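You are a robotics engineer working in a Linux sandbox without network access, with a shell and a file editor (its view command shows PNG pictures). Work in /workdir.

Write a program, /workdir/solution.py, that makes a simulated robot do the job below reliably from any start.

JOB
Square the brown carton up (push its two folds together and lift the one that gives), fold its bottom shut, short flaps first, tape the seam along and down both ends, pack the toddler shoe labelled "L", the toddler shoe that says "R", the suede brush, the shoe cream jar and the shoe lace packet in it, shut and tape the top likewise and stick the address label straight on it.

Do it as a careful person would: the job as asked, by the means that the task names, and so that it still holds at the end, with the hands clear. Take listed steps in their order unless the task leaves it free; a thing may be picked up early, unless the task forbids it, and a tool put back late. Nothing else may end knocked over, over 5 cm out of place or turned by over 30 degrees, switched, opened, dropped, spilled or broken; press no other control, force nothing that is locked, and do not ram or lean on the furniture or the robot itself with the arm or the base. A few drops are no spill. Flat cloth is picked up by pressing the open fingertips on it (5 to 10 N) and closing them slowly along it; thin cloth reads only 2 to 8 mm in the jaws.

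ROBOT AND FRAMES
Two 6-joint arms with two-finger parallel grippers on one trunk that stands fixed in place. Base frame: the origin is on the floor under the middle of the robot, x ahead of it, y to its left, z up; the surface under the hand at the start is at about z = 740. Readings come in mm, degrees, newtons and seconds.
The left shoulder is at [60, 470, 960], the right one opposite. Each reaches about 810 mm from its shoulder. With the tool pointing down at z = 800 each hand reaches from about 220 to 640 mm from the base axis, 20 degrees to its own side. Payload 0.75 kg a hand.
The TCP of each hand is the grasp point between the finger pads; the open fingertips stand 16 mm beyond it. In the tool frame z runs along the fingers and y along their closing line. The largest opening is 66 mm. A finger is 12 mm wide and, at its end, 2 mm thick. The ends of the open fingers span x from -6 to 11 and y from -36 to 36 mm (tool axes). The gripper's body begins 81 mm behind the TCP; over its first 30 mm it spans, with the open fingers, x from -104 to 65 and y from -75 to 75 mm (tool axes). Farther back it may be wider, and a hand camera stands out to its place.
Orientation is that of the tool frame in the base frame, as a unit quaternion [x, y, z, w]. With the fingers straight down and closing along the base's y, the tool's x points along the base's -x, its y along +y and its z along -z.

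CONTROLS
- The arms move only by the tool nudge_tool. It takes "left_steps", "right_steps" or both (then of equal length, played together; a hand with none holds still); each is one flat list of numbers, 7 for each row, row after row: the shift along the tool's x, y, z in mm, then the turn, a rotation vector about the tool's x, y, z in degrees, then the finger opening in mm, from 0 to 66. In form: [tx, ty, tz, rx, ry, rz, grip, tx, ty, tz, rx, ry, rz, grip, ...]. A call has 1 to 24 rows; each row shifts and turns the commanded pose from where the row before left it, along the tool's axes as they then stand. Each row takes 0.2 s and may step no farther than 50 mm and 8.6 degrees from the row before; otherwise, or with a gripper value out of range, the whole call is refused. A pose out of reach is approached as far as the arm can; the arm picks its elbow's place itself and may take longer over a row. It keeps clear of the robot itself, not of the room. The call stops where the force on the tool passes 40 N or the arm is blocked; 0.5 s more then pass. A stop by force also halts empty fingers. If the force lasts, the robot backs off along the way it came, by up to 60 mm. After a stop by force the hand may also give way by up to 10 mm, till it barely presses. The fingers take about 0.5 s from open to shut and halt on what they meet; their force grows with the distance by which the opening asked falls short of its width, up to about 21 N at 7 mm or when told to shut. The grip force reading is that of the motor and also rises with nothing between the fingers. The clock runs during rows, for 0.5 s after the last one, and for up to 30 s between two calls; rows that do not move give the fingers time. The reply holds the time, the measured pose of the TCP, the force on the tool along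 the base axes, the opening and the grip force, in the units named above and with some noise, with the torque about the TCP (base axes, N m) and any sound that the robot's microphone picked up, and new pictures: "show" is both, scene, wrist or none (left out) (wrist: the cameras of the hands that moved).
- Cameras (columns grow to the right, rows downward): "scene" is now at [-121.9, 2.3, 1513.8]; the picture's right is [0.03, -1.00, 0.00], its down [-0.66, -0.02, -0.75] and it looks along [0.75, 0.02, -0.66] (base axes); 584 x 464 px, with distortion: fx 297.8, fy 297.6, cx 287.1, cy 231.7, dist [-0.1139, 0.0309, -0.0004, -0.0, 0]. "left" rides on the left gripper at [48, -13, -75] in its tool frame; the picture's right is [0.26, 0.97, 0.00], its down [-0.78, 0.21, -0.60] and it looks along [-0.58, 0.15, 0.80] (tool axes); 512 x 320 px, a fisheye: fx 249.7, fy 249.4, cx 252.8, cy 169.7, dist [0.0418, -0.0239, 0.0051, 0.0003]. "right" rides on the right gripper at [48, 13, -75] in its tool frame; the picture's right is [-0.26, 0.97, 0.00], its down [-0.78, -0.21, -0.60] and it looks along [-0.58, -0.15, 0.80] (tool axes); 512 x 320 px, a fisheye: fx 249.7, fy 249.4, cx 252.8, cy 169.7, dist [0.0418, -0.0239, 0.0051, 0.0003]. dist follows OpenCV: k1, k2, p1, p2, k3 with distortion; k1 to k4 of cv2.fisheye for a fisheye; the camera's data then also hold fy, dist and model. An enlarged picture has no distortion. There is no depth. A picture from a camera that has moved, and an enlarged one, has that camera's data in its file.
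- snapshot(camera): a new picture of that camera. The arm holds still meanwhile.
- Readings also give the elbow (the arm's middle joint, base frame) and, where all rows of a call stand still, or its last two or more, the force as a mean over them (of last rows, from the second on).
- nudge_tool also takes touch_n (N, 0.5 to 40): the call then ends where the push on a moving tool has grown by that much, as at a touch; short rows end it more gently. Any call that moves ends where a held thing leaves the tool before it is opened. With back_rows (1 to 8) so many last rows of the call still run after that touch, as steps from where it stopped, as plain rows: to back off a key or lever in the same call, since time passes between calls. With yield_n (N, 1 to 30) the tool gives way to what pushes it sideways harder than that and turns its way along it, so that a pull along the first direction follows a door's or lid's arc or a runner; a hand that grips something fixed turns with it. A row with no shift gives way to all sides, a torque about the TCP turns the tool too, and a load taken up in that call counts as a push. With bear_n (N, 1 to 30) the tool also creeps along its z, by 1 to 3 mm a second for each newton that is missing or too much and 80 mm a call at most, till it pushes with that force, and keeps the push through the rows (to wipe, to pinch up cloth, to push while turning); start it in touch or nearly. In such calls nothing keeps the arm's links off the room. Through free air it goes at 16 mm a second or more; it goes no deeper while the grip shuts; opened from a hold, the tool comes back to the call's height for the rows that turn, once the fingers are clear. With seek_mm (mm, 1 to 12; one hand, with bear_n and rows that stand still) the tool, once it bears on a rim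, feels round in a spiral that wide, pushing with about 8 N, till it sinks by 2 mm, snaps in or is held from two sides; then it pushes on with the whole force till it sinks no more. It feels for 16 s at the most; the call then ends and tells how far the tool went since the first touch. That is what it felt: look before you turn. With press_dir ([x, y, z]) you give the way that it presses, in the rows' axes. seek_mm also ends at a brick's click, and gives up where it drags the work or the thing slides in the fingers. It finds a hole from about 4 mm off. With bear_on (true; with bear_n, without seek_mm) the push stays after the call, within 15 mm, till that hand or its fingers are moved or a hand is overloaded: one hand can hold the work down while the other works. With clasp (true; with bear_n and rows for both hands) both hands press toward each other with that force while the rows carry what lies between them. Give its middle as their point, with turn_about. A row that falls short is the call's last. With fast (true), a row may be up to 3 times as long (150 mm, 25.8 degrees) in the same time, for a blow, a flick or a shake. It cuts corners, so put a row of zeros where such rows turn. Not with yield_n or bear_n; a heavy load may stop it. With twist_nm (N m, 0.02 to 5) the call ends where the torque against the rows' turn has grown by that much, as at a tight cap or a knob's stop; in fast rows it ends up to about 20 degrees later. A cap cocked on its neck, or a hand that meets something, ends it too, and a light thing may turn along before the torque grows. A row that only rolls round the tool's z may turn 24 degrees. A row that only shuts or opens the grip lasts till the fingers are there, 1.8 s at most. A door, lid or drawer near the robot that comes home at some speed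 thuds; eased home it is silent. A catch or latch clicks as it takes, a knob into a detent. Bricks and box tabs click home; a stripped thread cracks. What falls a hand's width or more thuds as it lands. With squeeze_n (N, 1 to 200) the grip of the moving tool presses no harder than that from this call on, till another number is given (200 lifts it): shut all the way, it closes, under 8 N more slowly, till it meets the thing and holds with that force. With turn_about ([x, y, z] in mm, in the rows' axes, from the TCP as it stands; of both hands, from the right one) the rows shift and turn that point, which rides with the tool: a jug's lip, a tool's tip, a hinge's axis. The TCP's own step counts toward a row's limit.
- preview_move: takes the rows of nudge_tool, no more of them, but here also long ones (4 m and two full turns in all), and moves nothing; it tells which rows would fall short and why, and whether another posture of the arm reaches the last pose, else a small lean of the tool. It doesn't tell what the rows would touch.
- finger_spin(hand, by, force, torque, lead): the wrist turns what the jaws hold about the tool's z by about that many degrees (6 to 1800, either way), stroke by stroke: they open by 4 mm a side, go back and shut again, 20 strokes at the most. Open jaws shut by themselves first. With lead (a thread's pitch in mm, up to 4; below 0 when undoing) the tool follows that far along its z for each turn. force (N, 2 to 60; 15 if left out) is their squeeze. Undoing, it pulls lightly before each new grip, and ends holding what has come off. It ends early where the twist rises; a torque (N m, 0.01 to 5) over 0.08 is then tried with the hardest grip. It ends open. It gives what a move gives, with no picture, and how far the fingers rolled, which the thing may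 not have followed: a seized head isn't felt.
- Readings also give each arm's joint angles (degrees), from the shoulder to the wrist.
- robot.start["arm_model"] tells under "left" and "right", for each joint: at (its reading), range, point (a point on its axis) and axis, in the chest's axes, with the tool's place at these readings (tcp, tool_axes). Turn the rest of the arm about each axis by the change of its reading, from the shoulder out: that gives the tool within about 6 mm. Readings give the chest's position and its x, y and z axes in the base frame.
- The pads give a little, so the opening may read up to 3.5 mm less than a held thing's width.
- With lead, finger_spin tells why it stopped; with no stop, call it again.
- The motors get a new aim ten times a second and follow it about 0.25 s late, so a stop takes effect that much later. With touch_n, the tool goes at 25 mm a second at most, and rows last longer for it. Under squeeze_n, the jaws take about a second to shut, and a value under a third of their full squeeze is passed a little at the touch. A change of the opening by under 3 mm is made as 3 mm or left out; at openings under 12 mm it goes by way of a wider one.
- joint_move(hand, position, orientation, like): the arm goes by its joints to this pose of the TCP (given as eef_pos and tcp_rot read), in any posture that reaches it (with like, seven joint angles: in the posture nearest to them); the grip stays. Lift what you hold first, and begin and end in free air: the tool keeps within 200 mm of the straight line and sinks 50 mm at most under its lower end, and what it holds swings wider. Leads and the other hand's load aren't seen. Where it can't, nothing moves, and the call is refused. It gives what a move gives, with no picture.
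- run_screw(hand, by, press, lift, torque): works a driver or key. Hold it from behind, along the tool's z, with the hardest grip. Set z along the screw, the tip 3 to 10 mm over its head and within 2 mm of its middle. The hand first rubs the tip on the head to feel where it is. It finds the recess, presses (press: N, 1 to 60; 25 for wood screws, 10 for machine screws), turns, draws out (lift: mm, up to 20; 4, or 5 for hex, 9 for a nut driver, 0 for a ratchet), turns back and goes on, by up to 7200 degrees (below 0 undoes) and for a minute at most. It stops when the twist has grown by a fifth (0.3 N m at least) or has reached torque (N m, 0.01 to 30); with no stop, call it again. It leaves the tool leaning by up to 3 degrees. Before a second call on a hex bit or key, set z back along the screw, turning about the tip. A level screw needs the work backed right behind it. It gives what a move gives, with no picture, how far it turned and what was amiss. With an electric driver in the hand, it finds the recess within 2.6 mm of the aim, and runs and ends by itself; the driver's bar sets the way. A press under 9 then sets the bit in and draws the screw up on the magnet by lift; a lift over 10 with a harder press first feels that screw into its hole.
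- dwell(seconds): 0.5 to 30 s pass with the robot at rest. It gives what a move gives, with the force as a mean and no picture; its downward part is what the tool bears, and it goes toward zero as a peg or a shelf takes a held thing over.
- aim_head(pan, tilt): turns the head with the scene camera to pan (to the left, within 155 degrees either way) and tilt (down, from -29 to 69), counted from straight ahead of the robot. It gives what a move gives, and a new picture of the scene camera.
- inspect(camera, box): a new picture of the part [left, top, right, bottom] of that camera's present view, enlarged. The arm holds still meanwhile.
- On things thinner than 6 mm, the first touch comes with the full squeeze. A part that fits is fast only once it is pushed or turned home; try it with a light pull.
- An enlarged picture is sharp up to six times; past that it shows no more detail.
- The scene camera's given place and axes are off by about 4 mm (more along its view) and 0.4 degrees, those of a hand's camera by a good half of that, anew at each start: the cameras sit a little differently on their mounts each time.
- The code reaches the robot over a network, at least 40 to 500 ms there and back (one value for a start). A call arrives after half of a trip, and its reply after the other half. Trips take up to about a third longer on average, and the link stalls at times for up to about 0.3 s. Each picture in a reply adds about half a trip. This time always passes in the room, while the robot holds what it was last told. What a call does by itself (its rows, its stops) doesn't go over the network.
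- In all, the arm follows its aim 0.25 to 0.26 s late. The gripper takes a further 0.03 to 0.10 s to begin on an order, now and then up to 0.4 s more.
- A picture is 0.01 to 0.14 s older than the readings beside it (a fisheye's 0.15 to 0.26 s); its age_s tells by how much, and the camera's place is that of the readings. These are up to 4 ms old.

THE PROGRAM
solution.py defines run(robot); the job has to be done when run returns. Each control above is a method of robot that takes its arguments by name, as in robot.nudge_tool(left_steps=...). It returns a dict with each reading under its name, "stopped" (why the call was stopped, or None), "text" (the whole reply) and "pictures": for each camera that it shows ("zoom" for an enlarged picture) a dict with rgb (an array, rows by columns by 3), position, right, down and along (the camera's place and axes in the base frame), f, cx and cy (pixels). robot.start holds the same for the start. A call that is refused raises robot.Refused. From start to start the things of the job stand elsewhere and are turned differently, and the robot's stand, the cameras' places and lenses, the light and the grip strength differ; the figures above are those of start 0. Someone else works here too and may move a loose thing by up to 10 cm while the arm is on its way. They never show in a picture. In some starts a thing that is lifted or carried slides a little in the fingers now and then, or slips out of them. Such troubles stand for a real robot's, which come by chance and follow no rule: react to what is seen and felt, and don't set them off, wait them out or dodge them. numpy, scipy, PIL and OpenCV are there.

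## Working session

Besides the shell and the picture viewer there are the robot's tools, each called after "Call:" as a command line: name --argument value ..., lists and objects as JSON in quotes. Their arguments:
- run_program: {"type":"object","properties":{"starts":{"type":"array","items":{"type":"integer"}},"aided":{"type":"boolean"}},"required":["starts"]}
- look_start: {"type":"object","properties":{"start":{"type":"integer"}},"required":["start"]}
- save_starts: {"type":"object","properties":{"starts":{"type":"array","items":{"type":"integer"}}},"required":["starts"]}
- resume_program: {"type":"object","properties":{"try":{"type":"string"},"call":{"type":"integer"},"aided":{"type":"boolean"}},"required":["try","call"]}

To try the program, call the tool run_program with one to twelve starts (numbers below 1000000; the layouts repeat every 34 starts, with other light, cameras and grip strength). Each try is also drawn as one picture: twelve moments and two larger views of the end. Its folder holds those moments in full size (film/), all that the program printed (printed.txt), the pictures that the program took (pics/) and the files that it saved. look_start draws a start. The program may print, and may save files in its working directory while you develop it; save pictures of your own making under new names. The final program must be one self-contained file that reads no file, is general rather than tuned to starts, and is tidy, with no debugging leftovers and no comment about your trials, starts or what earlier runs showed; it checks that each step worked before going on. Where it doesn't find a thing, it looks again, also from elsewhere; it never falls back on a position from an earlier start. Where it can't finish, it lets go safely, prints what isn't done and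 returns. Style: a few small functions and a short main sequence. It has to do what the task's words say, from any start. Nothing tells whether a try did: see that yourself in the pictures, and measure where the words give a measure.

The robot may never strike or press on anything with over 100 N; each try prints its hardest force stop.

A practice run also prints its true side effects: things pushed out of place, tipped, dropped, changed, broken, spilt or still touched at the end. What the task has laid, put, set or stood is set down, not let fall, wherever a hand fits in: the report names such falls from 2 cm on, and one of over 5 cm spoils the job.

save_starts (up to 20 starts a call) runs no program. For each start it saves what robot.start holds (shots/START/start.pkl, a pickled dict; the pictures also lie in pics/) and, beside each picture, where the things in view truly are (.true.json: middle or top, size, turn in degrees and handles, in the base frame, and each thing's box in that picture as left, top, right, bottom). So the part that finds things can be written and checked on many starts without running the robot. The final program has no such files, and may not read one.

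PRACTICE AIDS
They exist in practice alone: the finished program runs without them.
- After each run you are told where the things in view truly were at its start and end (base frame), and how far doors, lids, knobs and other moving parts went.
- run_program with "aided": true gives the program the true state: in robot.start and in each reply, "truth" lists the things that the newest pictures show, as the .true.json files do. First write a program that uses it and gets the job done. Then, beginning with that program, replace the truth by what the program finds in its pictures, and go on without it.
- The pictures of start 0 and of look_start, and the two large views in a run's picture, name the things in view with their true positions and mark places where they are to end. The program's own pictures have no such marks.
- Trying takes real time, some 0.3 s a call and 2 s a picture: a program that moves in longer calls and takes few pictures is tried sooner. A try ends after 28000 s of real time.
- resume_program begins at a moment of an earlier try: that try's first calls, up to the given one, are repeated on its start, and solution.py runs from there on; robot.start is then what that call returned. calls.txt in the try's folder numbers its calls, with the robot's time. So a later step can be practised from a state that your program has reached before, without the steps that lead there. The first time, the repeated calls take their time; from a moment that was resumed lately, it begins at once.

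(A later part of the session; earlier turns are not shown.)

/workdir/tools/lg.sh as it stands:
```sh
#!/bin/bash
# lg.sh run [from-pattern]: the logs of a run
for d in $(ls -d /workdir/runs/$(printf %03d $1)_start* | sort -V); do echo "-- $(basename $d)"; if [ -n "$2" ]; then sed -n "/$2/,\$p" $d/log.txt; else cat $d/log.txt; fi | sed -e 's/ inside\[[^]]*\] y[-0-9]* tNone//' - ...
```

```bash
cd /workdir && cat src/k_main.py src/j_plan.py
```

```text
# ---------------------------------------------------------------- the steps of the job

def survey(rig):
    """Learns how far arms and cameras are off, and finds what is on the table."""
    rig.blocks['unseen'] = [box(pose(), (200, -700, 700), (900, 700, 815)), box(pose(), (620, -450, 700), (900, 450, 1040))]
    rig.park(*SIDE)
    rig.overview = View(rig.call('aim_head', pan=0, tilt=52)['pictures']['scene'])
    note_carton(rig, Flat(spot(420, 105, 0)).find(rig.overview, 225))
    note_carton(rig, Flat(survey_flat(rig, look_at_carton(rig).place)))
    unmoved(rig)
    rig.overview.hide(corners(rig.carton.boxes()))
    rig.leaflet = find_placard(rig.overview)
    rig.blocks['leaflet'] = [box(rig.leaflet @ turn(LEFT, 26), (0, -225, -60), (150, 225, 320))]
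    for hand in SIDE:
        look_round(rig, hand)
    del rig.blocks['unseen']


def square_up(rig):
    """Draws the flat carton to where there is room for it, and opens it into a tube."""
    rig.work = choose_work_place(rig, ON_FLAPS, (375, -10), lambda work: shutting_eases(rig, work))
    goal = choose_flat_place(rig, rig.carton.place, rig.work)
    if goal is not rig.carton.place:
        slide_flat(rig, rig.carton.place, goal)
        expect(gap(look_at_carton(rig).place, goal) < 25, 'the flat carton has not followed the fingers')
    lift_fold(rig, rig.carton.place, 22 + 2 * rig.fails)
    rig.holder = 'right'
    note_carton(rig, Carton(rig.carton.place, LYING, flaps(), flaps()))


def true_up(rig):
    """The hand that holds the tube down leans it till its walls stand square."""
    for _ in range(3):
        if abs(look_at_carton(rig, 40).shear) < 1.3:
            break
        lean = -170 * sin(rig.carton.shear) * rig.carton.place[:3, 1]
        rig.move(speed=25, rest=2, **{rig.holder: shifted(rig.arms[rig.holder].aim, lean)})
    return rig.carton.place


def start_near_short(rig):
    fold_lying(rig, true_up(rig), 'left')
    confirm_flaps(rig, flaps(near=STARTED), 'the short flap has sprung open')


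def start_far_short(rig):
    if rig.holder == 'right':
        take_over(rig, rig.carton.place)
        rig.holder = 'left'
    flat = true_up(rig)
    fold_lying(rig, flat, 'right')
    confirm_flaps(rig, flaps(near=STARTED, far=STARTED), 'the short flap has sprung open')
    rig.move(left=[on_tube(flat, 50), shifted(on_tube(flat, 70), flat[:3, :3] @ (-80, 160, 0))])
    rig.holder = None


def upend(rig, move, expected, otherwise):
    """Lets the picture tell whether a move has worked: the carton may stand as it should though it has slipped."""
    try:
        move()
    except Trouble as trouble:
        otherwise = str(trouble)
        withdraw(rig)
    confirm(rig, expected, otherwise)


def stand_bottom_up(rig):
    flat = look_at_carton(rig).place
    standing = Carton(raised(rig.work, -ON_FLAPS), move_by(z=ON_FLAPS), rig.carton.upper, flaps())
    upend(rig, lambda: stand_up(rig, flat, rig.work), standing, 'the carton does not stand')


def in_reach(rig, eases=shutting_eases):
    """The carton's frame; if it has strayed too far from the work place, it is first carried back."""
    with rig.without('carton'):
        here, there = (min(eases(rig, frame)) for frame in (rig.carton.frame, rig.work))
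    if here < min(there - 7, 0):
        carry(rig, moving(rig.carton.frame, rig.work))
        rig.carton.place = rig.work @ inv(rig.carton.attitude)
        look_at_carton(rig)
    return rig.carton.frame


def fold_shorts(rig):
    sink_shorts(rig, in_reach(rig), min(rig.carton.upper[1], STARTED))
    confirm_flaps(rig, flaps(near=68, far=75), 'the short flaps have sprung open')


def fold_first_long(rig):
    fold_right_long(rig, in_reach(rig))
    confirm_flaps(rig, flaps(48, 88, 0, 86), 'the long flap has sprung open')


def fold_last_long(rig):
    fold_left_long(rig, in_reach(rig))
    confirm_flaps(rig, SHUT, 'the long flaps are not down')
    rig.holder = 'left'


def tape_seam(rig):
    """Tapes the seam while the left hand holds it shut, and once more if the tape has gaps."""
    if not rig.holder:
        fold_last_long(rig)
    work = rig.carton.frame
    gun = take_gun(rig, work)
    rig.holder, rig.carton.upper = None, LOOSE
    with or_else(lambda: put_gun(rig, gun, work)):
        roll_tape(rig, work)
        put_gun(rig, gun, work)
    rig.park('right')
    confirm_flaps(rig, SHUT, 'the tape does not hold the flaps')
    expect(tape_on(rig) or rig.fails > 1, 'a part of the seam is without tape')


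def turn_over(rig):
    high = rig.carton.frame
    low = choose_work_place(rig, UPRIGHT, high[:2, 3], lambda work: turning_eases(rig, high, work))
    upright = Carton(raised(low, -UPRIGHT), move_by(z=UPRIGHT), flaps(), SHUT)
    upend(rig, lambda: carry(rig, turning(high, low)), upright, 'the carton has not turned over')
    rig.work = low
    rig.park('right')


def choose_thing(rig):
    """The next thing to pack and how to take it; one that lies too far off is drawn in first."""
    for _ in range(6):
        look_round(rig, 'left')
        plans = {name: plan_grasp(rig, name) for name in WANTED['left'] if name not in rig.packed}
        name = max(plans, key=lambda name: min(plans[name][0], 4))
        if plans[name][0] >= 0:
            return name, *plans[name][1:]
        draw_in(rig, max(plans, key=lambda name: plan_drawing(rig, name)[0]))
        rig.park('left')
    raise Trouble('none of the things can be taken')


def pack_one(rig):
    """Packs a thing; one that slips out of the fingers over the open carton is in it, too."""
    if len(rig.packed) == len(WANTED['left']):
        return
    rig.park('left')
    look_at_carton(rig)
    work = in_reach(rig, packing_eases)
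    name, place, lean = choose_thing(rig)
    kind = kind_of(name)
    way = lowering(work, kind, *slot(kind, rig.packed), lean)
    hand = pick(rig, name, place, lean)
    with or_else(lambda: put_back(rig, kind, hand)):
        try:
            rig.move(left=raised(hand, 70))
            rig.go('left', densely(way))
            unmoved(rig)
            set_down(rig, kind, way)
        finally:
            if not carrying_one(rig, kind) and (abs(at(inv(work), rig.left.tcp[:3, 3])[:2]) < (75, 110)).all():
                rig.packed.append(name)


def fetch_label(rig):
    rig.park('left')
    look_at_carton(rig)
    work = in_reach(rig) if rig.fails else rig.carton.frame
    label = raised(look_at(rig, 'right', 'label'), LABEL_HIGH)
    goal, az = plan_label(rig, label, work)
    take_label(rig, label, goal, az)
    expect(label_over(rig, goal), 'the label is not in the fingers')
    rig.holder, rig.labelling = 'right', (inv(work) @ goal, az)


def stick_label(rig):
    goal, az = rig.labelling
    with suppress(Trouble):
        unmoved(rig)
    lay_label(rig, rig.carton.frame @ goal, az)
    rig.holder = None
    rig.park('right')


def smooth_label(rig):
    goal, _ = rig.labelling
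    press_label(rig, rig.carton.frame @ goal)
    rig.park('left')
    expect(label_straight(rig, look_at_carton(rig).frame @ goal), 'the label is not straight on the lid')


def gun_back_home(rig):
    astray = lambda gun: gap(gun, rig.gun_home) > 25 or size(twist(gun, rig.gun_home)) > 15
    gun = look_at_gun(rig)
    if astray(gun):
        expect(not astray(shift_gun(rig, gun, rig.gun_home)), 'the tape gun has not followed the hand')


def let_go(rig, arm):
    """Lowers what the hand holds till it rests on something, and opens the fingers."""
    with suppress(Trouble):
        rig.move(speed=25, touch=10, **{arm.hand: raised(arm.aim, min(0, TABLE + 30 - arm.aim[2, 3]))})
    rig.jaws(arm.hand, min(arm.width + 20, 66))


def withdraw(rig):
    """Lets go and takes the hands clear, but for one that holds the carton or the label."""
    for hand, arm in rig.arms.items():
        if hand != rig.holder:
            arm.aim = arm.tcp
            with suppress(Trouble):
                if arm.grip == 0 and arm.width > 1:
                    let_go(rig, arm)
                arm.burden, arm.cargo = np.zeros(4), np.zeros((0, 3))
                if arm.tcp[2, 3] < 1020:
                    rig.move(speed=90, **{hand: raised(back(arm.aim, 45), 30)})
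                    rig.move(**{hand: raised(arm.aim, 50)})
            with suppress(Trouble):
                rig.park(hand)


def attempt(rig, what, step):
    """Tries a step up to five times, each time from a fresh look; says whether it has worked."""
    for rig.fails in range(5):
        try:
            if rig.fails and step is not survey:
                look_at_carton(rig)
            step(rig)
            return True
        except Trouble as trouble:
            print(f'Trouble while trying to {what}: {trouble}')
            withdraw(rig)
    return False


def shutting(end):
    return [(f'fold the short flaps of the {end}', fold_shorts), (f'fold a long flap of the {end}', fold_first_long),
            (f'fold the last flap of the {end}', fold_last_long), (f'tape the {end}', tape_seam)]


JOB = [('look the table over', survey), ('square the carton up', square_up),
       ('start one short flap', start_near_short), ('start the other short flap', start_far_short),
       ('stand the carton bottom up', stand_bottom_up), *shutting('bottom'), ('turn the carton over', turn_over),
       *[(f'pack the {nth} thing', pack_one) for nth in ('first', 'second', 'third', 'fourth', 'fifth')], *shutting('top'),
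       ('fetch the label', fetch_label), ('stick the label on', stick_label), ('press the label down', smooth_label)]


def run(robot):
    rig = Rig(robot)
    undone = [what for what, _ in dropwhile(lambda step: attempt(rig, *step), JOB)]
    rig.holder = None
    withdraw(rig)
    if rig.gun_home is not None and not attempt(rig, 'put the tape gun back', gun_back_home):
        undone.append('put the tape gun back')
    withdraw(rig)
    print('Not done: ' + '; '.join(undone) if undone else 'All done.')


# ---------------------------------------------------------------- where to work

def clear_of_things(rig, points):
    return distance(points, sum(rig.blocks.values(), [STAND]))


def ease(rig, hand, path, width=0, hold=pose(), cargo=(), least=0):
    """The least room that this way of the hand, or of the cargo it holds, has to joint limits (degrees) and to things (mm)."""
    points = np.vstack([at(hold, hand_points(width)), np.reshape(cargo, (-1, 3))])
    return min(room(SIDE[hand], [t @ hold for t in path]), clear_of_things(rig, np.vstack([at(t, points) for t in path])) - least)


def shutting_eases(rig, work):
    """The room for each of the tightest moves that shut and tape the carton where it stands."""
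    yield clear_of_things(rig, corners(panels(work, flaps(), flaps(-8, -8, -8, -8)), 25)) - 12
    yield room(-1, [gun_at(work, *key) @ on_gun() for key in FAR_END + FAR_CORNER]) - 10
    for keys in (NEAR_CORNER + NEAR_END + CUT, [OVER_FAR_END] + FAR_END + FAR_CORNER + [(0, 0, 12)]):
        yield ease(rig, 'right', [gun_at(work, *key) for key in keys], 22, on_gun(), GUN_POINTS, -4)
    for hand, side in SIDE.items():
        yield ease(rig, hand, [on_short(work, side, a) for a in (30, 70, 124)])
        yield ease(rig, hand, [on_long_edge(work, side, a) for a in (0, 45, 90)])
    yield ease(rig, 'left', [wedge(work, 10, 60, 14), wedge(work, 0, -35)], 66)


def packing_eases(rig, work):
    for name in set(WANTED['left']) - set(rig.packed):
        yield room(1, lowering(work, kind_of(name), *slot(kind_of(name), rig.packed), 0)) + 2


def turning_eases(rig, high, low):
    for hand, side in SIDE.items():
        way = [raised(clasp(turned(high, low, a), side, a, 25 * (a % 180 == 0)), -20 * (a == 180)) for a in range(0, 181, 20)]
        yield ease(rig, hand, way, 66 * (side > 0), least=-8 * (side > 0))
    yield from shutting_eases(rig, low)
    yield from packing_eases(rig, low)


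def lying_eases(rig, flat, work):
    """The room for each of the moves that square the flat carton and stand it up at the place."""
    yield clear_of_things(rig, corners([flat_box(flat), box(flat, (-137, -124, 0), (137, 124, 177))], 25)) - 5
    yield ease(rig, 'left', [at_left_fold(flat, a, 7) for a in (0, 64, 90)], least=-6)
    yield ease(rig, 'right', [at_right_fold(flat, a, 9 * (a == 0)) for a in range(0, 89, 22)], 60, least=-2)
    for hand, side in SIDE.items():
        yield ease(rig, hand, lying_short(flat, side)[::3] + lying_short(flat, side)[-1:], least=-5)
    yield ease(rig, 'left', [on_tube(flat)])
    yield ease(rig, 'left', before_flap(flat), 40)
    yield ease(rig, 'left', raising(flat, work), 0, PINCH, shell((-88, -123, -137), (88, 123, 0), 45))


def best_place(places, eases):
    """The place whose least ease, less its cost, is greatest; places are (cost, pose)."""
    best, top = None, -np.inf
    for cost, place in sorted(places, key=lambda p: p[0]):
        merit = 15 - cost
        for value in eases(place) if merit > top else ():
            merit = min(merit, value - cost)
            if merit <= top:
                break
        if merit > top:
            best, top = place, merit
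    return best


def choose_work_place(rig, height, usual, eases):
    places = [(abs(x - usual[0]) / 15 + abs(y - usual[1]) / 30 + abs(yaw - 62) / 3, spot(x, y, yaw, height))
              for x, y, yaw in product(range(345, 416, 10), range(-55, 126, 15), range(46, 71, 4))]
    with rig.without('carton'):
        return best_place(places, eases)


def choose_flat_place(rig, flat, work):
    """Where to square the carton: where it lies if there is room enough."""
    places = [(0, flat)] + [(9 + abs(x - 400) / 40 + abs(dy) / 30 + abs(yaw - yaw_of(flat)) / 10, spot(x, flat[1, 3] + dy, yaw))
                            for x, dy, yaw in product(range(370, 491, 15), range(-60, 41, 10), range(-10, 21, 5))]
    with rig.without('carton'):
        return best_place(places, lambda place: lying_eases(rig, place, work))
```

```bash
cd /workdir && cat src/h_tape.py; cat tools/sq.py; cat dev/u.py dev/until.py dev/x8.py dev/hook.py
```

```text
# ---------------------------------------------------------------- the tape gun

GUN_HIGH, ROLLER, GUN_LEAN = 29, vec(142, -51.5, -1), 55
GUN_POINTS = np.vstack([prism(circle(36, 7.5, 55), -25, 25), prism(circle(*ROLLER[:2], 11), -28, 28), shell((-153, -25, -19), (-27, -5, 17))])
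HANDLE = np.vstack([prism(oblong(129 - 2 * x, 19.5 - 2 * y, -88.5, -16.8), z - 17.5, 17.5 - z)
                    for x, y, z in ((0, 4, 4), (4, 0, 4), (4, 4, 0), (1.7, 1.7, 1.7))])
OVER_FAR_END = (-150, 30, 5)
FAR_END = [(-146, -38, -8, 2), (-104, -25, -16, 5), (-76, 14, -24, 7)]
FAR_CORNER = [(-138, -3, -12), (-132, 24, 4)]
NEAR_CORNER = [(126, 4, 30, 2), (148, 8, 50)]
NEAR_END = [(145, -19, 76), (113, -19, 76, 7), (111, -25, 74, 7), (111, -33, 70, 7)]
CUT = [(140, -36, 60), (138, -36, 32), (168, -5, 25), (160, 70, 15), (60, 70, 10)]


def gun_boxes(gun):
    roll = [box(gun @ move_by(36, 7.5) @ turn(UP, a), (-52, -24, -29), (52, 24, 26)) for a in (0, 45, 90, 135)]
    return roll + [box(gun, (-153, -27, -29), (-20, -5, 18)), box(gun, (30, -63, -29), (153, -10, 29))]


def on_gun(lean=GUN_LEAN, roll=180):
    """The hand on the handle, in the gun's frame."""
    return point((-47 + 16 * cos(lean), -15, -1 - 16 * sin(lean)), 0, lean, roll)


def gun_at(work, s, h, tilt, t=0):
    """The gun with its roller s along the seam, h over it and t beside it, its nose tilted from straight down toward the far end."""
    return work @ move_by(t, s, LID + h) @ turn(AHEAD, -tilt) @ turn(UP, 180) @ turn(LEFT, 90) @ pose(-ROLLER)


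def on_nose(gun, tip=0, yaw=0, pull=0):
    """The gun turned by yaw about its nose, drawn back by pull and tipped up on it."""
    nose = vec(148, -52, -GUN_HIGH)
    return gun @ pose(nose) @ turn(UP, yaw) @ move_by(-pull) @ turn(LEFT, tip) @ pose(-nose)


def tipping(gun):
    return [on_nose(gun, a, 0, 230 * (1 - cos(a))) for a in range(0, 57, 4)]


def carrying(gun, work):
    start, end = tipping(gun)[-1], gun_at(work, *OVER_FAR_END)
    return [raised(start, 25), raised(blend(start, end, 0.5), 25), end]


def gun_round(gun, work):
    """All that the gun goes through, from the table to the near end of the seam."""
    keys = [FAR_END[0], (-105, -25, -22), (0, 0, 12), NEAR_END[1]]
    return tipping(gun) + densely(carrying(gun, work) + [gun_at(work, *key) for key in keys])


def shifting(gun, goal):
    """The hand's way as it draws the gun over the table on its nose."""
    way = [gun] + [on_nose(t, 3) for t in densely([gun, goal], 5)] + [goal]
    return [t @ on_gun(85, 0) for t in way]


def ready_place(rig, gun, work):
    """Where the gun had best lie to be picked up: where it is, unless the wrist cannot follow it from there."""
    def eases(place):
        yield room(-1, [t @ on_gun() for t in gun_round(place, work)]) + 4
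        yield distance(at(place @ on_gun(), hand_points(50)), [STAND]) + 8
        yield 15 if place is gun else room(-1, shifting(gun, place)) + 4
        way = densely([gun, place]) + tipping(place)[::2] + densely(carrying(place, work))
        yield clear_of_things(rig, np.vstack([at(t, GUN_POINTS) for t in way])) + 6
    others = [(7 + abs(yaw) / 8 + abs(pull) / 40, on_nose(gun, 0, yaw, pull)) for yaw, pull in product(range(-32, 17, 8), range(-40, 161, 40))]
    with rig.without('gun'):
        return best_place([(0, gun)] + others, eases)


def look_at_gun(rig):
    gun = raised(look_at(rig, 'right', 'gun'), GUN_HIGH)
    rig.gun_home = gun if rig.gun_home is None else rig.gun_home
    return gun


def grasp_gun(rig, way):
    """Takes the handle in a posture that suits the hand's whole way."""
    rig.go('right', [back(way[0], 90)] + way, grip=50)
    rig.move(right=back(way[0], 52))
    rig.settle('right')
    rig.move(right=way[0], speed=60)
    rig.settle('right')
    expect(17 < rig.jaws('right', 0) < 27, 'the handle of the tape gun is not in the fingers')


def let_gun_go(rig):
    rig.jaws('right', 45)
    rig.move(right=back(rig.right.aim, 100))


def shift_gun(rig, gun, goal):
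    way = shifting(gun, goal)
    grasp_gun(rig, way)
    rig.move(right=way, speed=70, spin=20, rest=1)
    let_gun_go(rig)
    note(rig, 'gun', raised(goal, -GUN_HIGH))
    return look_at_gun(rig)


def check_hold(rig):
    """Notes how the hand holds the gun, by the outlines of handle, hub and roll in its camera: the handle slides and pivots."""
    view, before = rig.snap('right'), rig.right.tcp @ inv(rig.hold)
    view.hidden[:] = 0
    r, g, b = cv2.split(cv2.GaussianBlur(view.rgb, (0, 0), 0.8) + np.float32(12))
    red, vivid = np.clip(3 * (r - g) / (r + g) - 0.4, 0, 1), np.clip(2.5 * (r - b) / (r + b) - 0.3, 0, 1)
    parts = (HANDLE, red), (prism(circle(36.5, 9, 38), 24), red), (prism(circle(36.5, 9, 55), -24, 24), vivid)
    placed = lambda z: before @ move_by(*z[:3] * (10, 2, 10) - (45, 15, 0)) @ turn(LEFT, 8 * z[3]) @ turn(UP, 5 * z[4]) @ move_by(45, 15)
    gun, fitting = fit_outlines(view, parts, placed, np.zeros(5), (14, 9, 5, 3, 2, 1.5), 3)
    expect(rig.right.width > 15 and fitting > 0.3, 'the tape gun is not in the fingers')
    rig.hold = inv(gun) @ rig.right.tcp
    return gun


def lift_gun(rig, gun, work):
    """Tips the gun up on its nose before lifting it, so that it does not pivot in the fingers."""
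    rig.hold = on_gun()
    rig.move(right=[t @ rig.hold for t in tipping(gun)], speed=80, spin=25)
    rig.right.burden = vec(*at(inv(rig.hold), (25, 0, -4)), 4)
    rig.move(right=[t @ rig.hold for t in carrying(gun, work)], speed=100, spin=30)
    check_hold(rig)


def put_gun(rig, gun, work):
    """Takes the gun off the carton, wherever it is, and sets it down nose first where it came from."""
    if rig.right.grip == 0 and rig.right.width > 15:
        above, *way = carrying(gun, work)
        t, s, h = at(inv(work) @ rig.right.aim @ inv(rig.hold), ROLLER)
        if abs(t) < 40 and h < LID + 30:
            roll(rig, work, CUT[2:] if s > 110 else [(s, 50, 15) if s > -110 else OVER_FAR_END], 90)
        rig.move(right=[t @ rig.hold for t in way[::-1] * int(abs(t) < 40) + [above]], speed=120, spin=35)
        with suppress(Trouble):
            check_hold(rig)
        rig.move(right=above @ rig.hold)
        rig.settle('right')
        rig.move(right=tipping(gun)[-1] @ rig.hold, speed=50)
        rig.right.burden = np.zeros(4)
        rig.move(right=[t @ rig.hold for t in tipping(gun)[::-1]], speed=80, spin=25, rest=1)
    rig.right.burden = np.zeros(4)
    let_gun_go(rig)


def take_gun(rig, work):
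    """Picks the gun up and gives the place that it came from."""
    gun = look_at_gun(rig)
    ready = ready_place(rig, gun, work)
    if ready is not gun:
        gun = shift_gun(rig, gun, ready)
    grasp_gun(rig, [t @ on_gun() for t in gun_round(gun, work)])
    with or_else(lambda: put_gun(rig, gun, work)):
        lift_gun(rig, gun, work)
        expect(at(rig.hold, (0, 0, 16))[2] < -7 + 2 * rig.fails, 'the tape gun has slid toward the fingertips')
    return gun


def roll(rig, work, keys, speed=40, force=0):
    way = [rig.right.pushing(gun_at(work, *key) @ rig.hold, -force * UP, at(inv(rig.hold), ROLLER)) for key in keys]
    rig.move(right=way, speed=speed, spin=25, rest=1)


def roll_tape(rig, work):
    """Rolls the tape up the far end, along the seam and down the near end, and tears it off over the blade."""
    beside = lambda h: work @ point((55, -10, LID + h), 185, 30, 180)
    roll(rig, work, FAR_END[:1], 80)
    rig.settle('right')
    roll(rig, work, FAR_END[1:], 35)
    roll(rig, work, FAR_CORNER, 60)
    check_hold(rig)
    roll(rig, work, [(-106, 19, 11)], 60)
    roll(rig, work, [(s, 11, 12, 4) for s in (-105, -75, -45, -15)], force=13)
    rig.move(left=[raised(rig.left.aim, 35), beside(25)])
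    rig.move(left=beside(-14), speed=40)
    roll(rig, work, [(s, 11, 12, 4) for s in (15, 45, 75, 110)], force=13)
    roll(rig, work, NEAR_CORNER, 60)
    check_hold(rig)
    roll(rig, work, NEAR_END[:1], 60)
    roll(rig, work, NEAR_END[1:], 35)
    roll(rig, work, CUT[:2], 50)
    roll(rig, work, CUT[2:], 90)
    rig.move(left=[beside(40), shifted(beside(120), 140 * work[:3, 0])])


def tape_contrasts(view, face, stations):
    """How much the middle of a face differs in colour from its sides, at these stations along it."""
    channels = cv2.split(np.log(cv2.GaussianBlur(view.rgb, (0, 0), 0.8) + np.float32(10)))
    patch = lambda s, t: np.median([view.sample(c, view.project(at(face, shell((t - 6, s - 3, 0), (t + 6, s + 3, 0), 3)))) for c in channels], axis=1)
    return vec(*(np.fmin(*(size(patch(s, 11 * side) - patch(s, 40 * side)) for side in (1, -1))) for s in stations))


def tape_on(rig):
    """Whether tape shows down both ends and along the seam; there, glare may hide a short stretch."""
    lid = rig.carton.frame @ move_by(z=LID)
    near, far = (lid @ turn(UP, a) @ move_by(y=123.5) @ turn(AHEAD, -90) for a in (0, 180))
    view = rig.zoom(lid[:3, 3], 170)
    rig.go('right', [peering(-1, at(far, (0, 20, 0)), 160, lid @ point((0, 0, 0), 25, 50, -90))], grip=66)
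    ends = np.r_[tape_contrasts(view, near, (12, 30)), tape_contrasts(rig.snap('right'), far, (12, 30))]
    return not (ends < 0.16).any() and (tape_contrasts(view, lid, range(108, -109, -18)) < 0.12).sum() < 4
exec(open('/workdir/tools/u.py').read())
for r in map(int,sys.argv[1:]):
  for d in rdirs(r):
    T=trace(d); seq=[]
    for e in T+[dict(at=[])]:
        if e['at'][-2:]==['lift_fold','move']: seq.append(e)
        elif 'lift_fold' not in e['at'] and seq:
            def off(e,h):
                q=np.delete(e['r'][h+'_joint angles'],2); return (arm_frames(SIDE[h],q)[-1]-arm_frames(SIDE[h],e['q'][h])[-1])[:3,3].round().astype(int)
            z=lambda e:int(round(e['aim']['right'][2,3]+off(e,'right')[2]-763.6))
            if len(seq)>5: print(d[-11:],'y',int(seq[1]['aim']['right'][1,3]),'tab',off(seq[1],'left')[2],off(seq[1],'right')[2],'pre',off(seq[3],'left'),off(seq[3],'right'),'z',z(seq[3]),'sq',off(seq[4],'left'),off(seq[4],'right'),'z',z(seq[4]),'F',int(seq[4]['r']['left_contact_force'][1]),int(seq[4]['r']['right_contact_force'][1]),'up',off(seq[5],'right'),'OK' if len(seq)>7 else 'FAIL')
            seq=[]
# ---- the real job, with marks and errors against the truth
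NAMES = {'shoe': 'toddler shoe', 'brush': 'suede brush', 'jar': 'shoe cream jar', 'packet': 'shoe lace packet', 'gun': 'red tape gun', 'label': 'address label'}
def fp(t): return '(%d %d %d)' % (t[0, 3], t[1, 3], round(yaw_of(t)))
def rig_state(g): return (g.head_mount, {h: (a.zero, a.shift, a.mount, a.joints, a.width) for h, a in g.arms.items()})
def caller(n=1): return [f.name for f in traceback.extract_stack()[:-1] if not f.name.startswith(('dev_', '<', 'run')) and f.name != 'attempt'][-n - 2:]
def dev_tagger(f):
    def dev_f(self, *a):
        v = f(self, *a); e = self.robot.trace[-1]
        e.update(tag=caller(0)[-1], rig=rig_state(self), carton=self.carton and (type(self.carton).__name__, dict(self.carton.__dict__)), places=dict(self.places), step=STEP[0], tcp={h: a.tcp for h, a in self.arms.items()})
        return v
    return dev_f
Rig.zoom, Rig.snap = dev_tagger(Rig.zoom), dev_tagger(Rig.snap)
STEP = ['']
def fresh(): return G.robot.reply.get('truth') or []
def dev_find(f):
    def dev_g(self, view, reach):
        was = self.place; self = f(self, view, reach); T = {t['name'][13:]: t for t in fresh() if t['name'].startswith('brown carton')}; err = ''
        if '' in T:
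            t = T['']; P = spot(*t['centre'][:2], yaw_of(self.place) + wrap(t['yaw'] + 90 - yaw_of(self.place), 180))
            P = P @ move_by(86.7) if type(self) is Carton and self.attitude[2, 2] > .5 else P
            d = inv(P @ move_by(y=85 * sin(getattr(self, 'shear', 0)))) @ self.place; err = np.r_[d[:2, 3], yaw_of(d)]
        odd = self.agreement < (.6 if type(self) is Carton else .5) or len(err) and max(abs(err) / (6, 6, 2)) > 1 or gap(was, self.place) > 12
        log('  !f' if odd else '   f', caller(0)[-2:], 'a %.2f' % self.agreement, fp(self.place), 'moved %d' % gap(was, self.place), 'err', err, *((self.upper.astype(int), 'sh %.1f' % self.shear) if type(self) is Carton else ()))
        return self
    return dev_g
Carton.find, Flat.find = dev_find(Carton.find), dev_find(Flat.find)
def dev_note(f):
    def dev_g(rig, name, place=None):
        was = rig.places.get(name); f(rig, name, place); k = kind_of(name)
        ts = [spot(*t['centre'][:2], t['yaw'] + 90 * (k == 'label')) for t in fresh() if t['name'] == NAMES[k]]
        if place is not None:
            d = inv(min(ts, key=lambda t: gap(t, place))) @ place if ts else None
            err = '' if d is None else np.r_[d[:2, 3], wrap(yaw_of(d), 180) * (k != 'jar')]
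            odd = len(err) and max(abs(err) / (7, 7, 6)) > 1 or was is not None and gap(was, place) > 15
            log('  !n' if odd else '   n', caller(0)[-1:], name, fp(place), 'moved %d' % gap(was, place) if was is not None else 'new', 'err', err)
    return dev_g
note = dev_note(note)
def dev_logged(f):
    def dev_g(rig, *a):
        log('   >', f.__name__, *[fp(x) if isinstance(x, np.ndarray) else x for x in a if not isinstance(x, list)]); return f(rig, *a)
    return dev_g
draw_in, slide_flat, shift_gun, pick, carry = map(dev_logged, (draw_in, slide_flat, shift_gun, pick, carry))
def dev_roll(rig, work, keys, *a, f=roll, **k):
    rig.heard = ''; f(rig, work, keys, *a, **k); HEARD.append(rig.heard.replace('rip', 'r').replace('snap', 'S').replace(', ', '') + ('(%.0f)' % rig.right.width) * (rig.right.width > 22.9))
def dev_hold(rig, f=check_hold):
    gun = f(rig); d = on_gun() @ inv(rig.hold); HEARD.append('[%d %d %d %d]' % (*(at(d, (-45, -15, 0)) + (45, 15, 0))[::2], *rotvec(d[:3, :3])[1:])); return gun
def dev_let(rig, f=let_gun_go): f(rig); log('   ~', ' | '.join(HEARD)); HEARD.clear()
def dev_tape(*a, f=tape_contrasts): t = f(*a); log('   ~ tints', *np.nan_to_num(100 * t, nan=-1).round().astype(int)); return t
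HEARD = []
roll, check_hold, let_gun_go, tape_contrasts = dev_roll, dev_hold, dev_let, dev_tape
def print(*a): log('  !!', *a)
MARKS = 'survey square near far stand shorts1 long1 shut1 tape1 flip pack1 pack2 pack3 pack4 pack5 shorts2 long2 shut2 tape2 fetch stick label home'.split()
def dev_main(g):
    for n in range(MARKS.index(FROM) + 1 if FROM else 0, MARKS.index(UNTIL) + 1):
        STEP[0] = MARKS[n]
        if not attempt(g, *(JOB + [('gun home', gun_back_home)])[n]): log('GAVE UP', MARKS[n]); break
        if MARKS[n] in ('square', 'far', 'stand', 'tape1', 'flip', 'tape2'): flaps_log(MARKS[n])
        if MARKS[n] == 'pack5': log('   in box', [(t['name'][-5:], *at(inv(g.carton.frame), t['centre']).round().astype(int).tolist(), t['tilt']) for t in g.call('aim_head', pan=0, tilt=52).get('truth', []) if t['name'] in list(NAMES.values())[:4]])
        mark(MARKS[n])
    if UNTIL == 'home' or MARKS[n] != UNTIL: g.holder = None; withdraw(g)
UNTIL = 'home'
UNTIL = 'square'


# ================================================================ DEV HOOK
import pickle, time, traceback, sys
np.set_printoptions(precision=1, suppress=True, linewidth=220)
T0 = time.time()
SHOW = False


def log(*a):
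    with open('log.txt', 'a') as f:
        f.write(' '.join(map(str, a)) + '\n')


class Spy:
    def __init__(s, robot, calls):
        s.robot, s.start, s.Refused, s.calls, s.trace, s.last, s.seen = robot, robot.start, robot.Refused, calls, [], robot.start, robot.start.get('truth', [])

    def __getattr__(s, name):
        def f(**kw):
            if SHOW and name == 'nudge_tool' and 'show' not in kw: kw['show'] = 'scene'
            try:
                r = getattr(s.robot, name)(**kw)
            except s.Refused as e:
                log('   REFUSED', name, e); raise
            s.calls += 1; s.reply = r
            if 'left_eef_pos' in r: s.last = r
            if r.get('truth'): s.seen = r['truth']
            fr = [x.name for x in traceback.extract_stack()[:-1] if x.name not in ('call', '<module>', 'run', 'dev_run', '<lambda>')][-4:]
            s.trace.append(dict(n=s.calls, name=name, at=fr, kw=kw if name == 'inspect' or name == 'snapshot' else None, aim={h: a.aim for h, a in G.arms.items()}, q={h: a.q for h, a in G.arms.items()},
                                r={k: v for k, v in r.items() if k not in ('pictures',)}, pics={c: {k: v for k, v in p.items() if k != 'rgb'} for c, p in (r.get('pictures') or {}).items()}))
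            if r.get('stopped'): log(f'   #{s.calls} STOP', fr, r['stopped'][:150])
            return r
        return f


def truth(word, exact=False):
    return [t for t in G.robot.seen if (word == t['name'] if exact else word in t['name'])]


def say(hand, tag=''):
    a = G.arms[hand]; t = a.tcp
    log(f'  #{G.robot.calls} {tag} {hand[0]}', np.round(t[:3, 3]).astype(int), 'off', t[:3, 3] - a.aim[:3, 3], 'dq', a.joints - a.q, 'w', a.width, 'q', np.round(a.joints).astype(int))


def flaps_log(tag=''):
    def one(t):
        n = t['name'][13:].replace(' flap', '').replace('back', 'K').replace('front', 'F').replace('left', 'L').replace('right', 'R').replace(' bottom', 'b').replace(' top', 't').replace(' wall', 'w')
        return f"{n}={t['now']:.0f}" if 'now' in t else f"{n}{[int(x) for x in t.get('centre', t.get('top'))]} y{t['yaw']:.0f} t{t.get('tilt')}"
    log('     T', tag, ' '.join(sorted(one(t) for t in truth('carton') if not (abs(t.get('now', 9)) < 1 and 'top' in t['name']))))


STATES = {}


def mark(name):
    G.call('dwell', seconds=0.5) if 'left_eef_pos' not in getattr(G.robot, 'reply', G.robot.start) else 0
    def plain(o):
        if type(o).__name__ in CLASSES: return ('__obj__', type(o).__name__, plain(o.__dict__))
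        if isinstance(o, dict): return {k: plain(v) for k, v in o.items() if k not in ('robot', 'left', 'right') or isinstance(v, Arm) and 'blocks' not in o}
        if isinstance(o, list): return [plain(v) for v in o]
        if isinstance(o, np.ndarray) and o.size > 20000: return ('__zeros__', o.shape)
        return o
    STATES[name] = (G.robot.calls, pickle.dumps(plain(G.__dict__)))
    pickle.dump(STATES, open('states.pkl', 'wb'))
    log('==', name, 'call', G.robot.calls, 't', G.robot.last['time_s'], 'real %d cpu %d' % (time.time() - T0, time.process_time()))


CLASSES = ('Arm', 'View', 'Carton', 'Flat')


def revive(o):
    if isinstance(o, tuple) and o and isinstance(o[0], str) and o[0] == '__obj__':
        x = object.__new__(globals()[o[1]]); x.__dict__.update(revive(o[2])); return x
    if isinstance(o, tuple) and o and isinstance(o[0], str) and o[0] == '__zeros__': return np.zeros(o[1], np.uint8)
    return {k: revive(v) for k, v in o.items()} if isinstance(o, dict) else o


real_run = globals().get('run')


def run(robot):
    global G
    G = Rig(Spy(robot, STATE[0] if STATE else 0))
    if STATE:
        G.__dict__.update(revive(pickle.loads(STATE[1]))); G.left, G.right = G.arms.values()
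    try:
        dev_main(G)
    except Exception as e:
        log('FAIL', repr(e), [(f.name, f.lineno) for f in traceback.extract_tb(e.__traceback__)][1:])
    finally:
        try: mark('end')
        finally: pickle.dump(G.robot.trace, open('trace.pkl', 'wb'))
```

```bash
cd /workdir && cat tools/u.py tools/tv.py tools/ed.py tools/l.sh; grep -n "STOP\|!!" runs/088_start*/log.txt | cut -c1-220 | head -60
```

```text
"""helpers for the src/ generation"""
import sys,json,pickle,glob,os,time
from PIL import Image
exec(compile(''.join(open(p).read() for p in sorted(glob.glob('/workdir/src/*.py'))),'src','exec'))
np.set_printoptions(precision=1,suppress=True,linewidth=200)
def load(path):
    path=path.replace('.png','').replace('.json','')
    d=json.load(open(path+'.json')); d['rgb']=np.array(Image.open(path+'.png').convert('RGB'))
    return View(d)
def save(a,n='a'): Image.fromarray(a).save(f'/workdir/v/{n}.png')
def rdir(n,s=None): return glob.glob('/workdir/runs/%03d_%s'%(n,'*' if s is None else f'start{s}'))[0]
def rdirs(n): return sorted(glob.glob('/workdir/runs/%03d_*'%n),key=lambda d:int(d.split('start')[1]))
def trace(d): return pickle.load(open(d+'/trace.pkl','rb'))
def shots(d):
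    """(trace entry, camera, View) for each picture of a run"""
    fs=[f for f in sorted(glob.glob(d+'/pics/*.png'),key=lambda f:int(os.path.basename(f).split('_')[0])) if '/000_' not in f]
    es=[(t,c) for t in trace(d) for c in t['pics']]
    return [(t,c,f) for (t,c),f in zip(es,fs[len(fs)-len(es):])]
def tile(I,c,scale=1):
    I=[cv2.resize(i,None,fx=scale,fy=scale,interpolation=cv2.INTER_AREA) for i in I]
    h=max(i.shape[0] for i in I); w=max(i.shape[1] for i in I)
    I=[np.pad(i,((0,h-i.shape[0]),(0,w-i.shape[1]),(0,0))) for i in I]; I+=[I[0]*0]*(-len(I)%c)
    return np.vstack([np.hstack(I[i:i+c]) for i in range(0,len(I),c)])
def text(im,s,k=.6): return cv2.putText(np.ascontiguousarray(im),str(s),(4,int(26*k)),0,k,(0,255,0),2 if k>.5 else 1)
def things(s):
    out={}
    for c in ('scene','left','right'):
        for t in json.load(open(f'/workdir/shots/{s}/pics/000_{c}.true.json'))['things']:
            n=t['name']
            if n=='toddler shoe' and n in out and out[n]['centre']!=t['centre']: n='toddler shoe2'
            out.setdefault(n,t)
    return out
"""tv.py run start from to: calls with each moved hand's offset from its aim (calibrated-free), joint deviation and the truth"""
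exec(open('/workdir/tools/u.py').read())
d=rdir(int(sys.argv[1]),sys.argv[2]); T=trace(d); a,b=map(int,sys.argv[3:5]); last=None
def fl(tr):
    o=[]
    for t in tr:
        if 'carton' in t['name'] and 'inside' not in t['name']:
            n=t['name'][13:].replace(' flap','').replace('back','K').replace('front','F').replace('left','L').replace('right','R').replace(' bottom','b').replace(' top','t').replace(' wall','w')
            if 'now' not in t: o.append('%s y%.0f t%s'%([int(x) for x in t['centre']],t['yaw'],t['tilt']))
            elif abs(t['now'])>=1 and n not in('Kw','Rw'): o.append('%s=%.0f'%(n,t['now']))
    return ' '.join(sorted(o))
for e in T:
    if a<=e['n']<=b:
        s='%d %s %s'%(e['n'],e['name'][:5],'/'.join(x for x in e['at'] if x not in('move','dev_main') and not x.startswith('st_'))[-22:]); r=e['r']
        for h,side in SIDE.items():
            if h+'_eef_pos' in r and (last is None or e['n']==a or size(e['q'][h]-last['q'][h])>1e-6 or r['stopped']):
                q=np.delete(r[h+'_joint angles'],2); off=(arm_frames(side,q)[-1]-arm_frames(side,e['q'][h])[-1])[:3,3]
                s+=' |%s %s off %s F %s q3 %d q5 %d'%(h[0],e['aim'][h][:3,3].astype(int),off.round().astype(int),np.round(r[h+'_contact_force']).astype(int),q[2],q[4])
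        print(s.replace('[ ','[').replace('  ',' ').replace('  ',' '),fl(r.get('truth',[])) if e['pics'] else '',r.get('heard') or '',(r.get('stopped') or '')[:90])
    last=e
def sub(p,a,b,n=1):
    s=open(p).read(); assert a in s,(p,a); open(p,'w').write(s.replace(a,b) if n==0 else s.replace(a,b,n))
def between(p,a,b,new):
    s=open(p).read(); i=s.index(a); j=s.index(b,i) if b else len(s); open(p,'w').write(s[:i]+new+s[j:])
#!/bin/bash
# l.sh run [pattern]: the odd lines of a run's logs
W=250 /workdir/tools/lg.sh "$@" | grep -v -E "^   [fn] |^     T |^== (survey|square|near|far|shorts|long|shut|pack[1-4]|fetch|stick|end)|!f \['(_run_code|survey)'|!f \[.*'confirm'\] a 0.[0-3]" | sed -e "s/\['//g; s/'\]//g; s/', '/:/g" -e 's/  */ /g' -e 's/Trouble while trying to //' -e 's/ call / /'
runs/088_start28/log.txt:16:   #56 STOP ['attempt', 'square_up', 'lift_fold', 'move'] stopped in row 6 (right hand): the force on the tool passed its limit at 40 N (the readings are from after the stop); the commanded po
runs/088_start28/log.txt:17:  !! Trouble while trying to square the carton up: stopped in row 6 (right hand): the force on the tool passed its limit at 40 N (the readings are from after the stop); the commanded pose is n
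runs/088_start28/log.txt:64:  !! Trouble while trying to tape the bottom: a part of the seam is without tape
runs/088_start28/log.txt:159:  !! Trouble while trying to tape the top: a part of the seam is without tape
runs/088_start28/log.txt:172:  !! Trouble while trying to tape the top: a part of the seam is without tape
runs/088_start51/log.txt:13:  !! Trouble while trying to square the carton up: the folds do not give
runs/088_start51/log.txt:16:   #66 STOP ['attempt', 'square_up', 'lift_fold', 'move'] stopped in row 5 (left hand): the force on the tool passed its limit at 40 N (the readings are from after the stop); the commanded pos
runs/088_start51/log.txt:17:  !! Trouble while trying to square the carton up: stopped in row 5 (left hand): the force on the tool passed its limit at 40 N (the readings are from after the stop); the commanded pose is no
runs/088_start51/log.txt:21:  !! Trouble while trying to square the carton up: a place is out of reach of the right arm
runs/088_start51/log.txt:25:  !! Trouble while trying to square the carton up: a place is out of reach of the right arm
runs/088_start51/log.txt:31:   #125 STOP ['attempt', 'square_up', 'lift_fold', 'move'] stopped in row 8 (right hand): the arm was blocked (hand on something outside); the commanded pose is now the measured one
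runs/088_start51/log.txt:32:  !! Trouble while trying to square the carton up: stopped in row 8 (right hand): the arm was blocked (hand on something outside); the commanded pose is now the measured one
runs/088_start52/log.txt:13:   #49 STOP ['attempt', 'square_up', 'lift_fold', 'move'] stopped in row 15 (right hand): the force on the tool passed its limit at 40 N (the readings are from after the stop); the commanded p
runs/088_start52/log.txt:14:  !! Trouble while trying to square the carton up: stopped in row 15 (right hand): the force on the tool passed its limit at 40 N (the readings are from after the stop); the commanded pose is 
runs/088_start52/log.txt:20:   #76 STOP ['attempt', 'square_up', 'lift_fold', 'move'] stopped in row 4 (right hand): the force on the tool passed its limit at 40 N (the readings are from after the stop); the commanded po
runs/088_start52/log.txt:21:  !! Trouble while trying to square the carton up: stopped in row 4 (right hand): the force on the tool passed its limit at 40 N (the readings are from after the stop); the commanded pose is n
runs/088_start52/log.txt:27:   #104 STOP ['attempt', 'square_up', 'lift_fold', 'move'] stopped in row 7 (right hand): the force on the tool passed its limit at 40 N (the readings are from after the stop); the commanded p
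runs/088_start52/log.txt:28:  !! Trouble while trying to square the carton up: stopped in row 7 (right hand): the force on the tool passed its limit at 40 N (the readings are from after the stop); the commanded pose is n
runs/088_start52/log.txt:70:   #265 STOP ['attempt', 'tape_seam', 'put_gun', 'move'] stopped in row 4 (right hand): the held thing left the tool; the commanded pose is now the measured one
runs/088_start52/log.txt:72:  !! Trouble while trying to tape the bottom: stopped in row 4 (right hand): the held thing left the tool; the commanded pose is now the measured one
runs/088_start52/log.txt:78:  !! Trouble while trying to tape the bottom: the gun is not where it was
runs/088_start52/log.txt:81:  !! Trouble while trying to tape the bottom: the handle of the tape gun is not in the fingers
runs/088_start52/log.txt:84:  !! Trouble while trying to tape the bottom: the handle of the tape gun is not in the fingers
runs/088_start52/log.txt:87:  !! Trouble while trying to tape the bottom: the handle of the tape gun is not in the fingers
runs/088_start61/log.txt:16:  !! Trouble while trying to square the carton up: the folds do not give
runs/088_start61/log.txt:19:  !! Trouble while trying to square the carton up: the folds do not give
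runs/088_start61/log.txt:22:  !! Trouble while trying to square the carton up: the folds do not give
runs/088_start61/log.txt:25:  !! Trouble while trying to square the carton up: the folds do not give
runs/088_start61/log.txt:28:  !! Trouble while trying to square the carton up: the folds do not give
runs/088_start63/log.txt:16:  !! Trouble while trying to square the carton up: the folds do not give
runs/088_start63/log.txt:54:   #201 STOP ['roll', 'dev_roll', 'roll', 'move'] stopped in row 6 (right hand): the force on the tool passed its limit at 40 N (the readings are from after the stop); the commanded pose is no
runs/088_start63/log.txt:55:   #202 STOP ['roll', 'dev_roll', 'roll', 'move'] stopped in row 4 (right hand): the force on the tool passed its limit at 40 N (the readings are from after the stop); the commanded pose is no
runs/088_start63/log.txt:56:   #203 STOP ['roll', 'dev_roll', 'roll', 'move'] stopped in row 4 (right hand): the force on the tool passed its limit at 40 N (the readings are from after the stop); the commanded pose is no
runs/088_start63/log.txt:57:   #204 STOP ['roll', 'dev_roll', 'roll', 'move'] stopped in row 4 (right hand): the force on the tool passed its limit at 40 N (the readings are from after the stop); the commanded pose is no
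runs/088_start63/log.txt:58:  !! Trouble while trying to tape the bottom: stopped in row 6 (right hand): the force on the tool passed its limit at 40 N (the readings are from after the stop); the commanded pose is now th
runs/088_start63/log.txt:59:   #208 STOP ['attempt', 'withdraw', 'let_go', 'move'] stopped in row 1 (right hand): the force on the tool changed by as much as was asked; the commanded pose now lies on the row's line, as f
runs/088_start63/log.txt:67:  !! Trouble while trying to tape the bottom: the gun is not where it was
runs/088_start63/log.txt:73:  !! Trouble while trying to tape the bottom: not to be found: gun
runs/088_start63/log.txt:79:  !! Trouble while trying to tape the bottom: not to be found: gun
runs/088_start63/log.txt:85:  !! Trouble while trying to tape the bottom: not to be found: gun
runs/088_start70/log.txt:16:  !! Trouble while trying to square the carton up: the folds do not give
runs/088_start70/log.txt:22:   #85 STOP ['attempt', 'square_up', 'lift_fold', 'move'] stopped in row 2 (right hand): the force on the tool passed its limit at 40 N (the readings are from after the stop); the commanded po
runs/088_start70/log.txt:23:  !! Trouble while trying to square the carton up: stopped in row 2 (right hand): the force on the tool passed its limit at 40 N (the readings are from after the stop); the commanded pose is n
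runs/088_start70/log.txt:29:  !! Trouble while trying to square the carton up: the folds do not give
runs/088_start70/log.txt:32:   #128 STOP ['attempt', 'square_up', 'lift_fold', 'move'] stopped in row 15 (right hand): the force on the tool passed its limit at 40 N (the readings are from after the stop); the commanded 
runs/088_start70/log.txt:33:  !! Trouble while trying to square the carton up: stopped in row 15 (right hand): the force on the tool passed its limit at 40 N (the readings are from after the stop); the commanded pose is 
runs/088_start70/log.txt:34:   #130 STOP ['dev_main', 'attempt', 'withdraw', 'move'] stopped in row 2 (right hand): the held thing left the tool; the commanded pose is now the measured one
runs/088_start70/log.txt:40:   #155 STOP ['attempt', 'square_up', 'lift_fold', 'move'] stopped in row 4 (left hand): the force on the tool passed its limit at 40 N (the readings are from after the stop); the commanded po
runs/088_start70/log.txt:41:  !! Trouble while trying to square the carton up: stopped in row 4 (left hand): the force on the tool passed its limit at 40 N (the readings are from after the stop); the commanded pose is no
```

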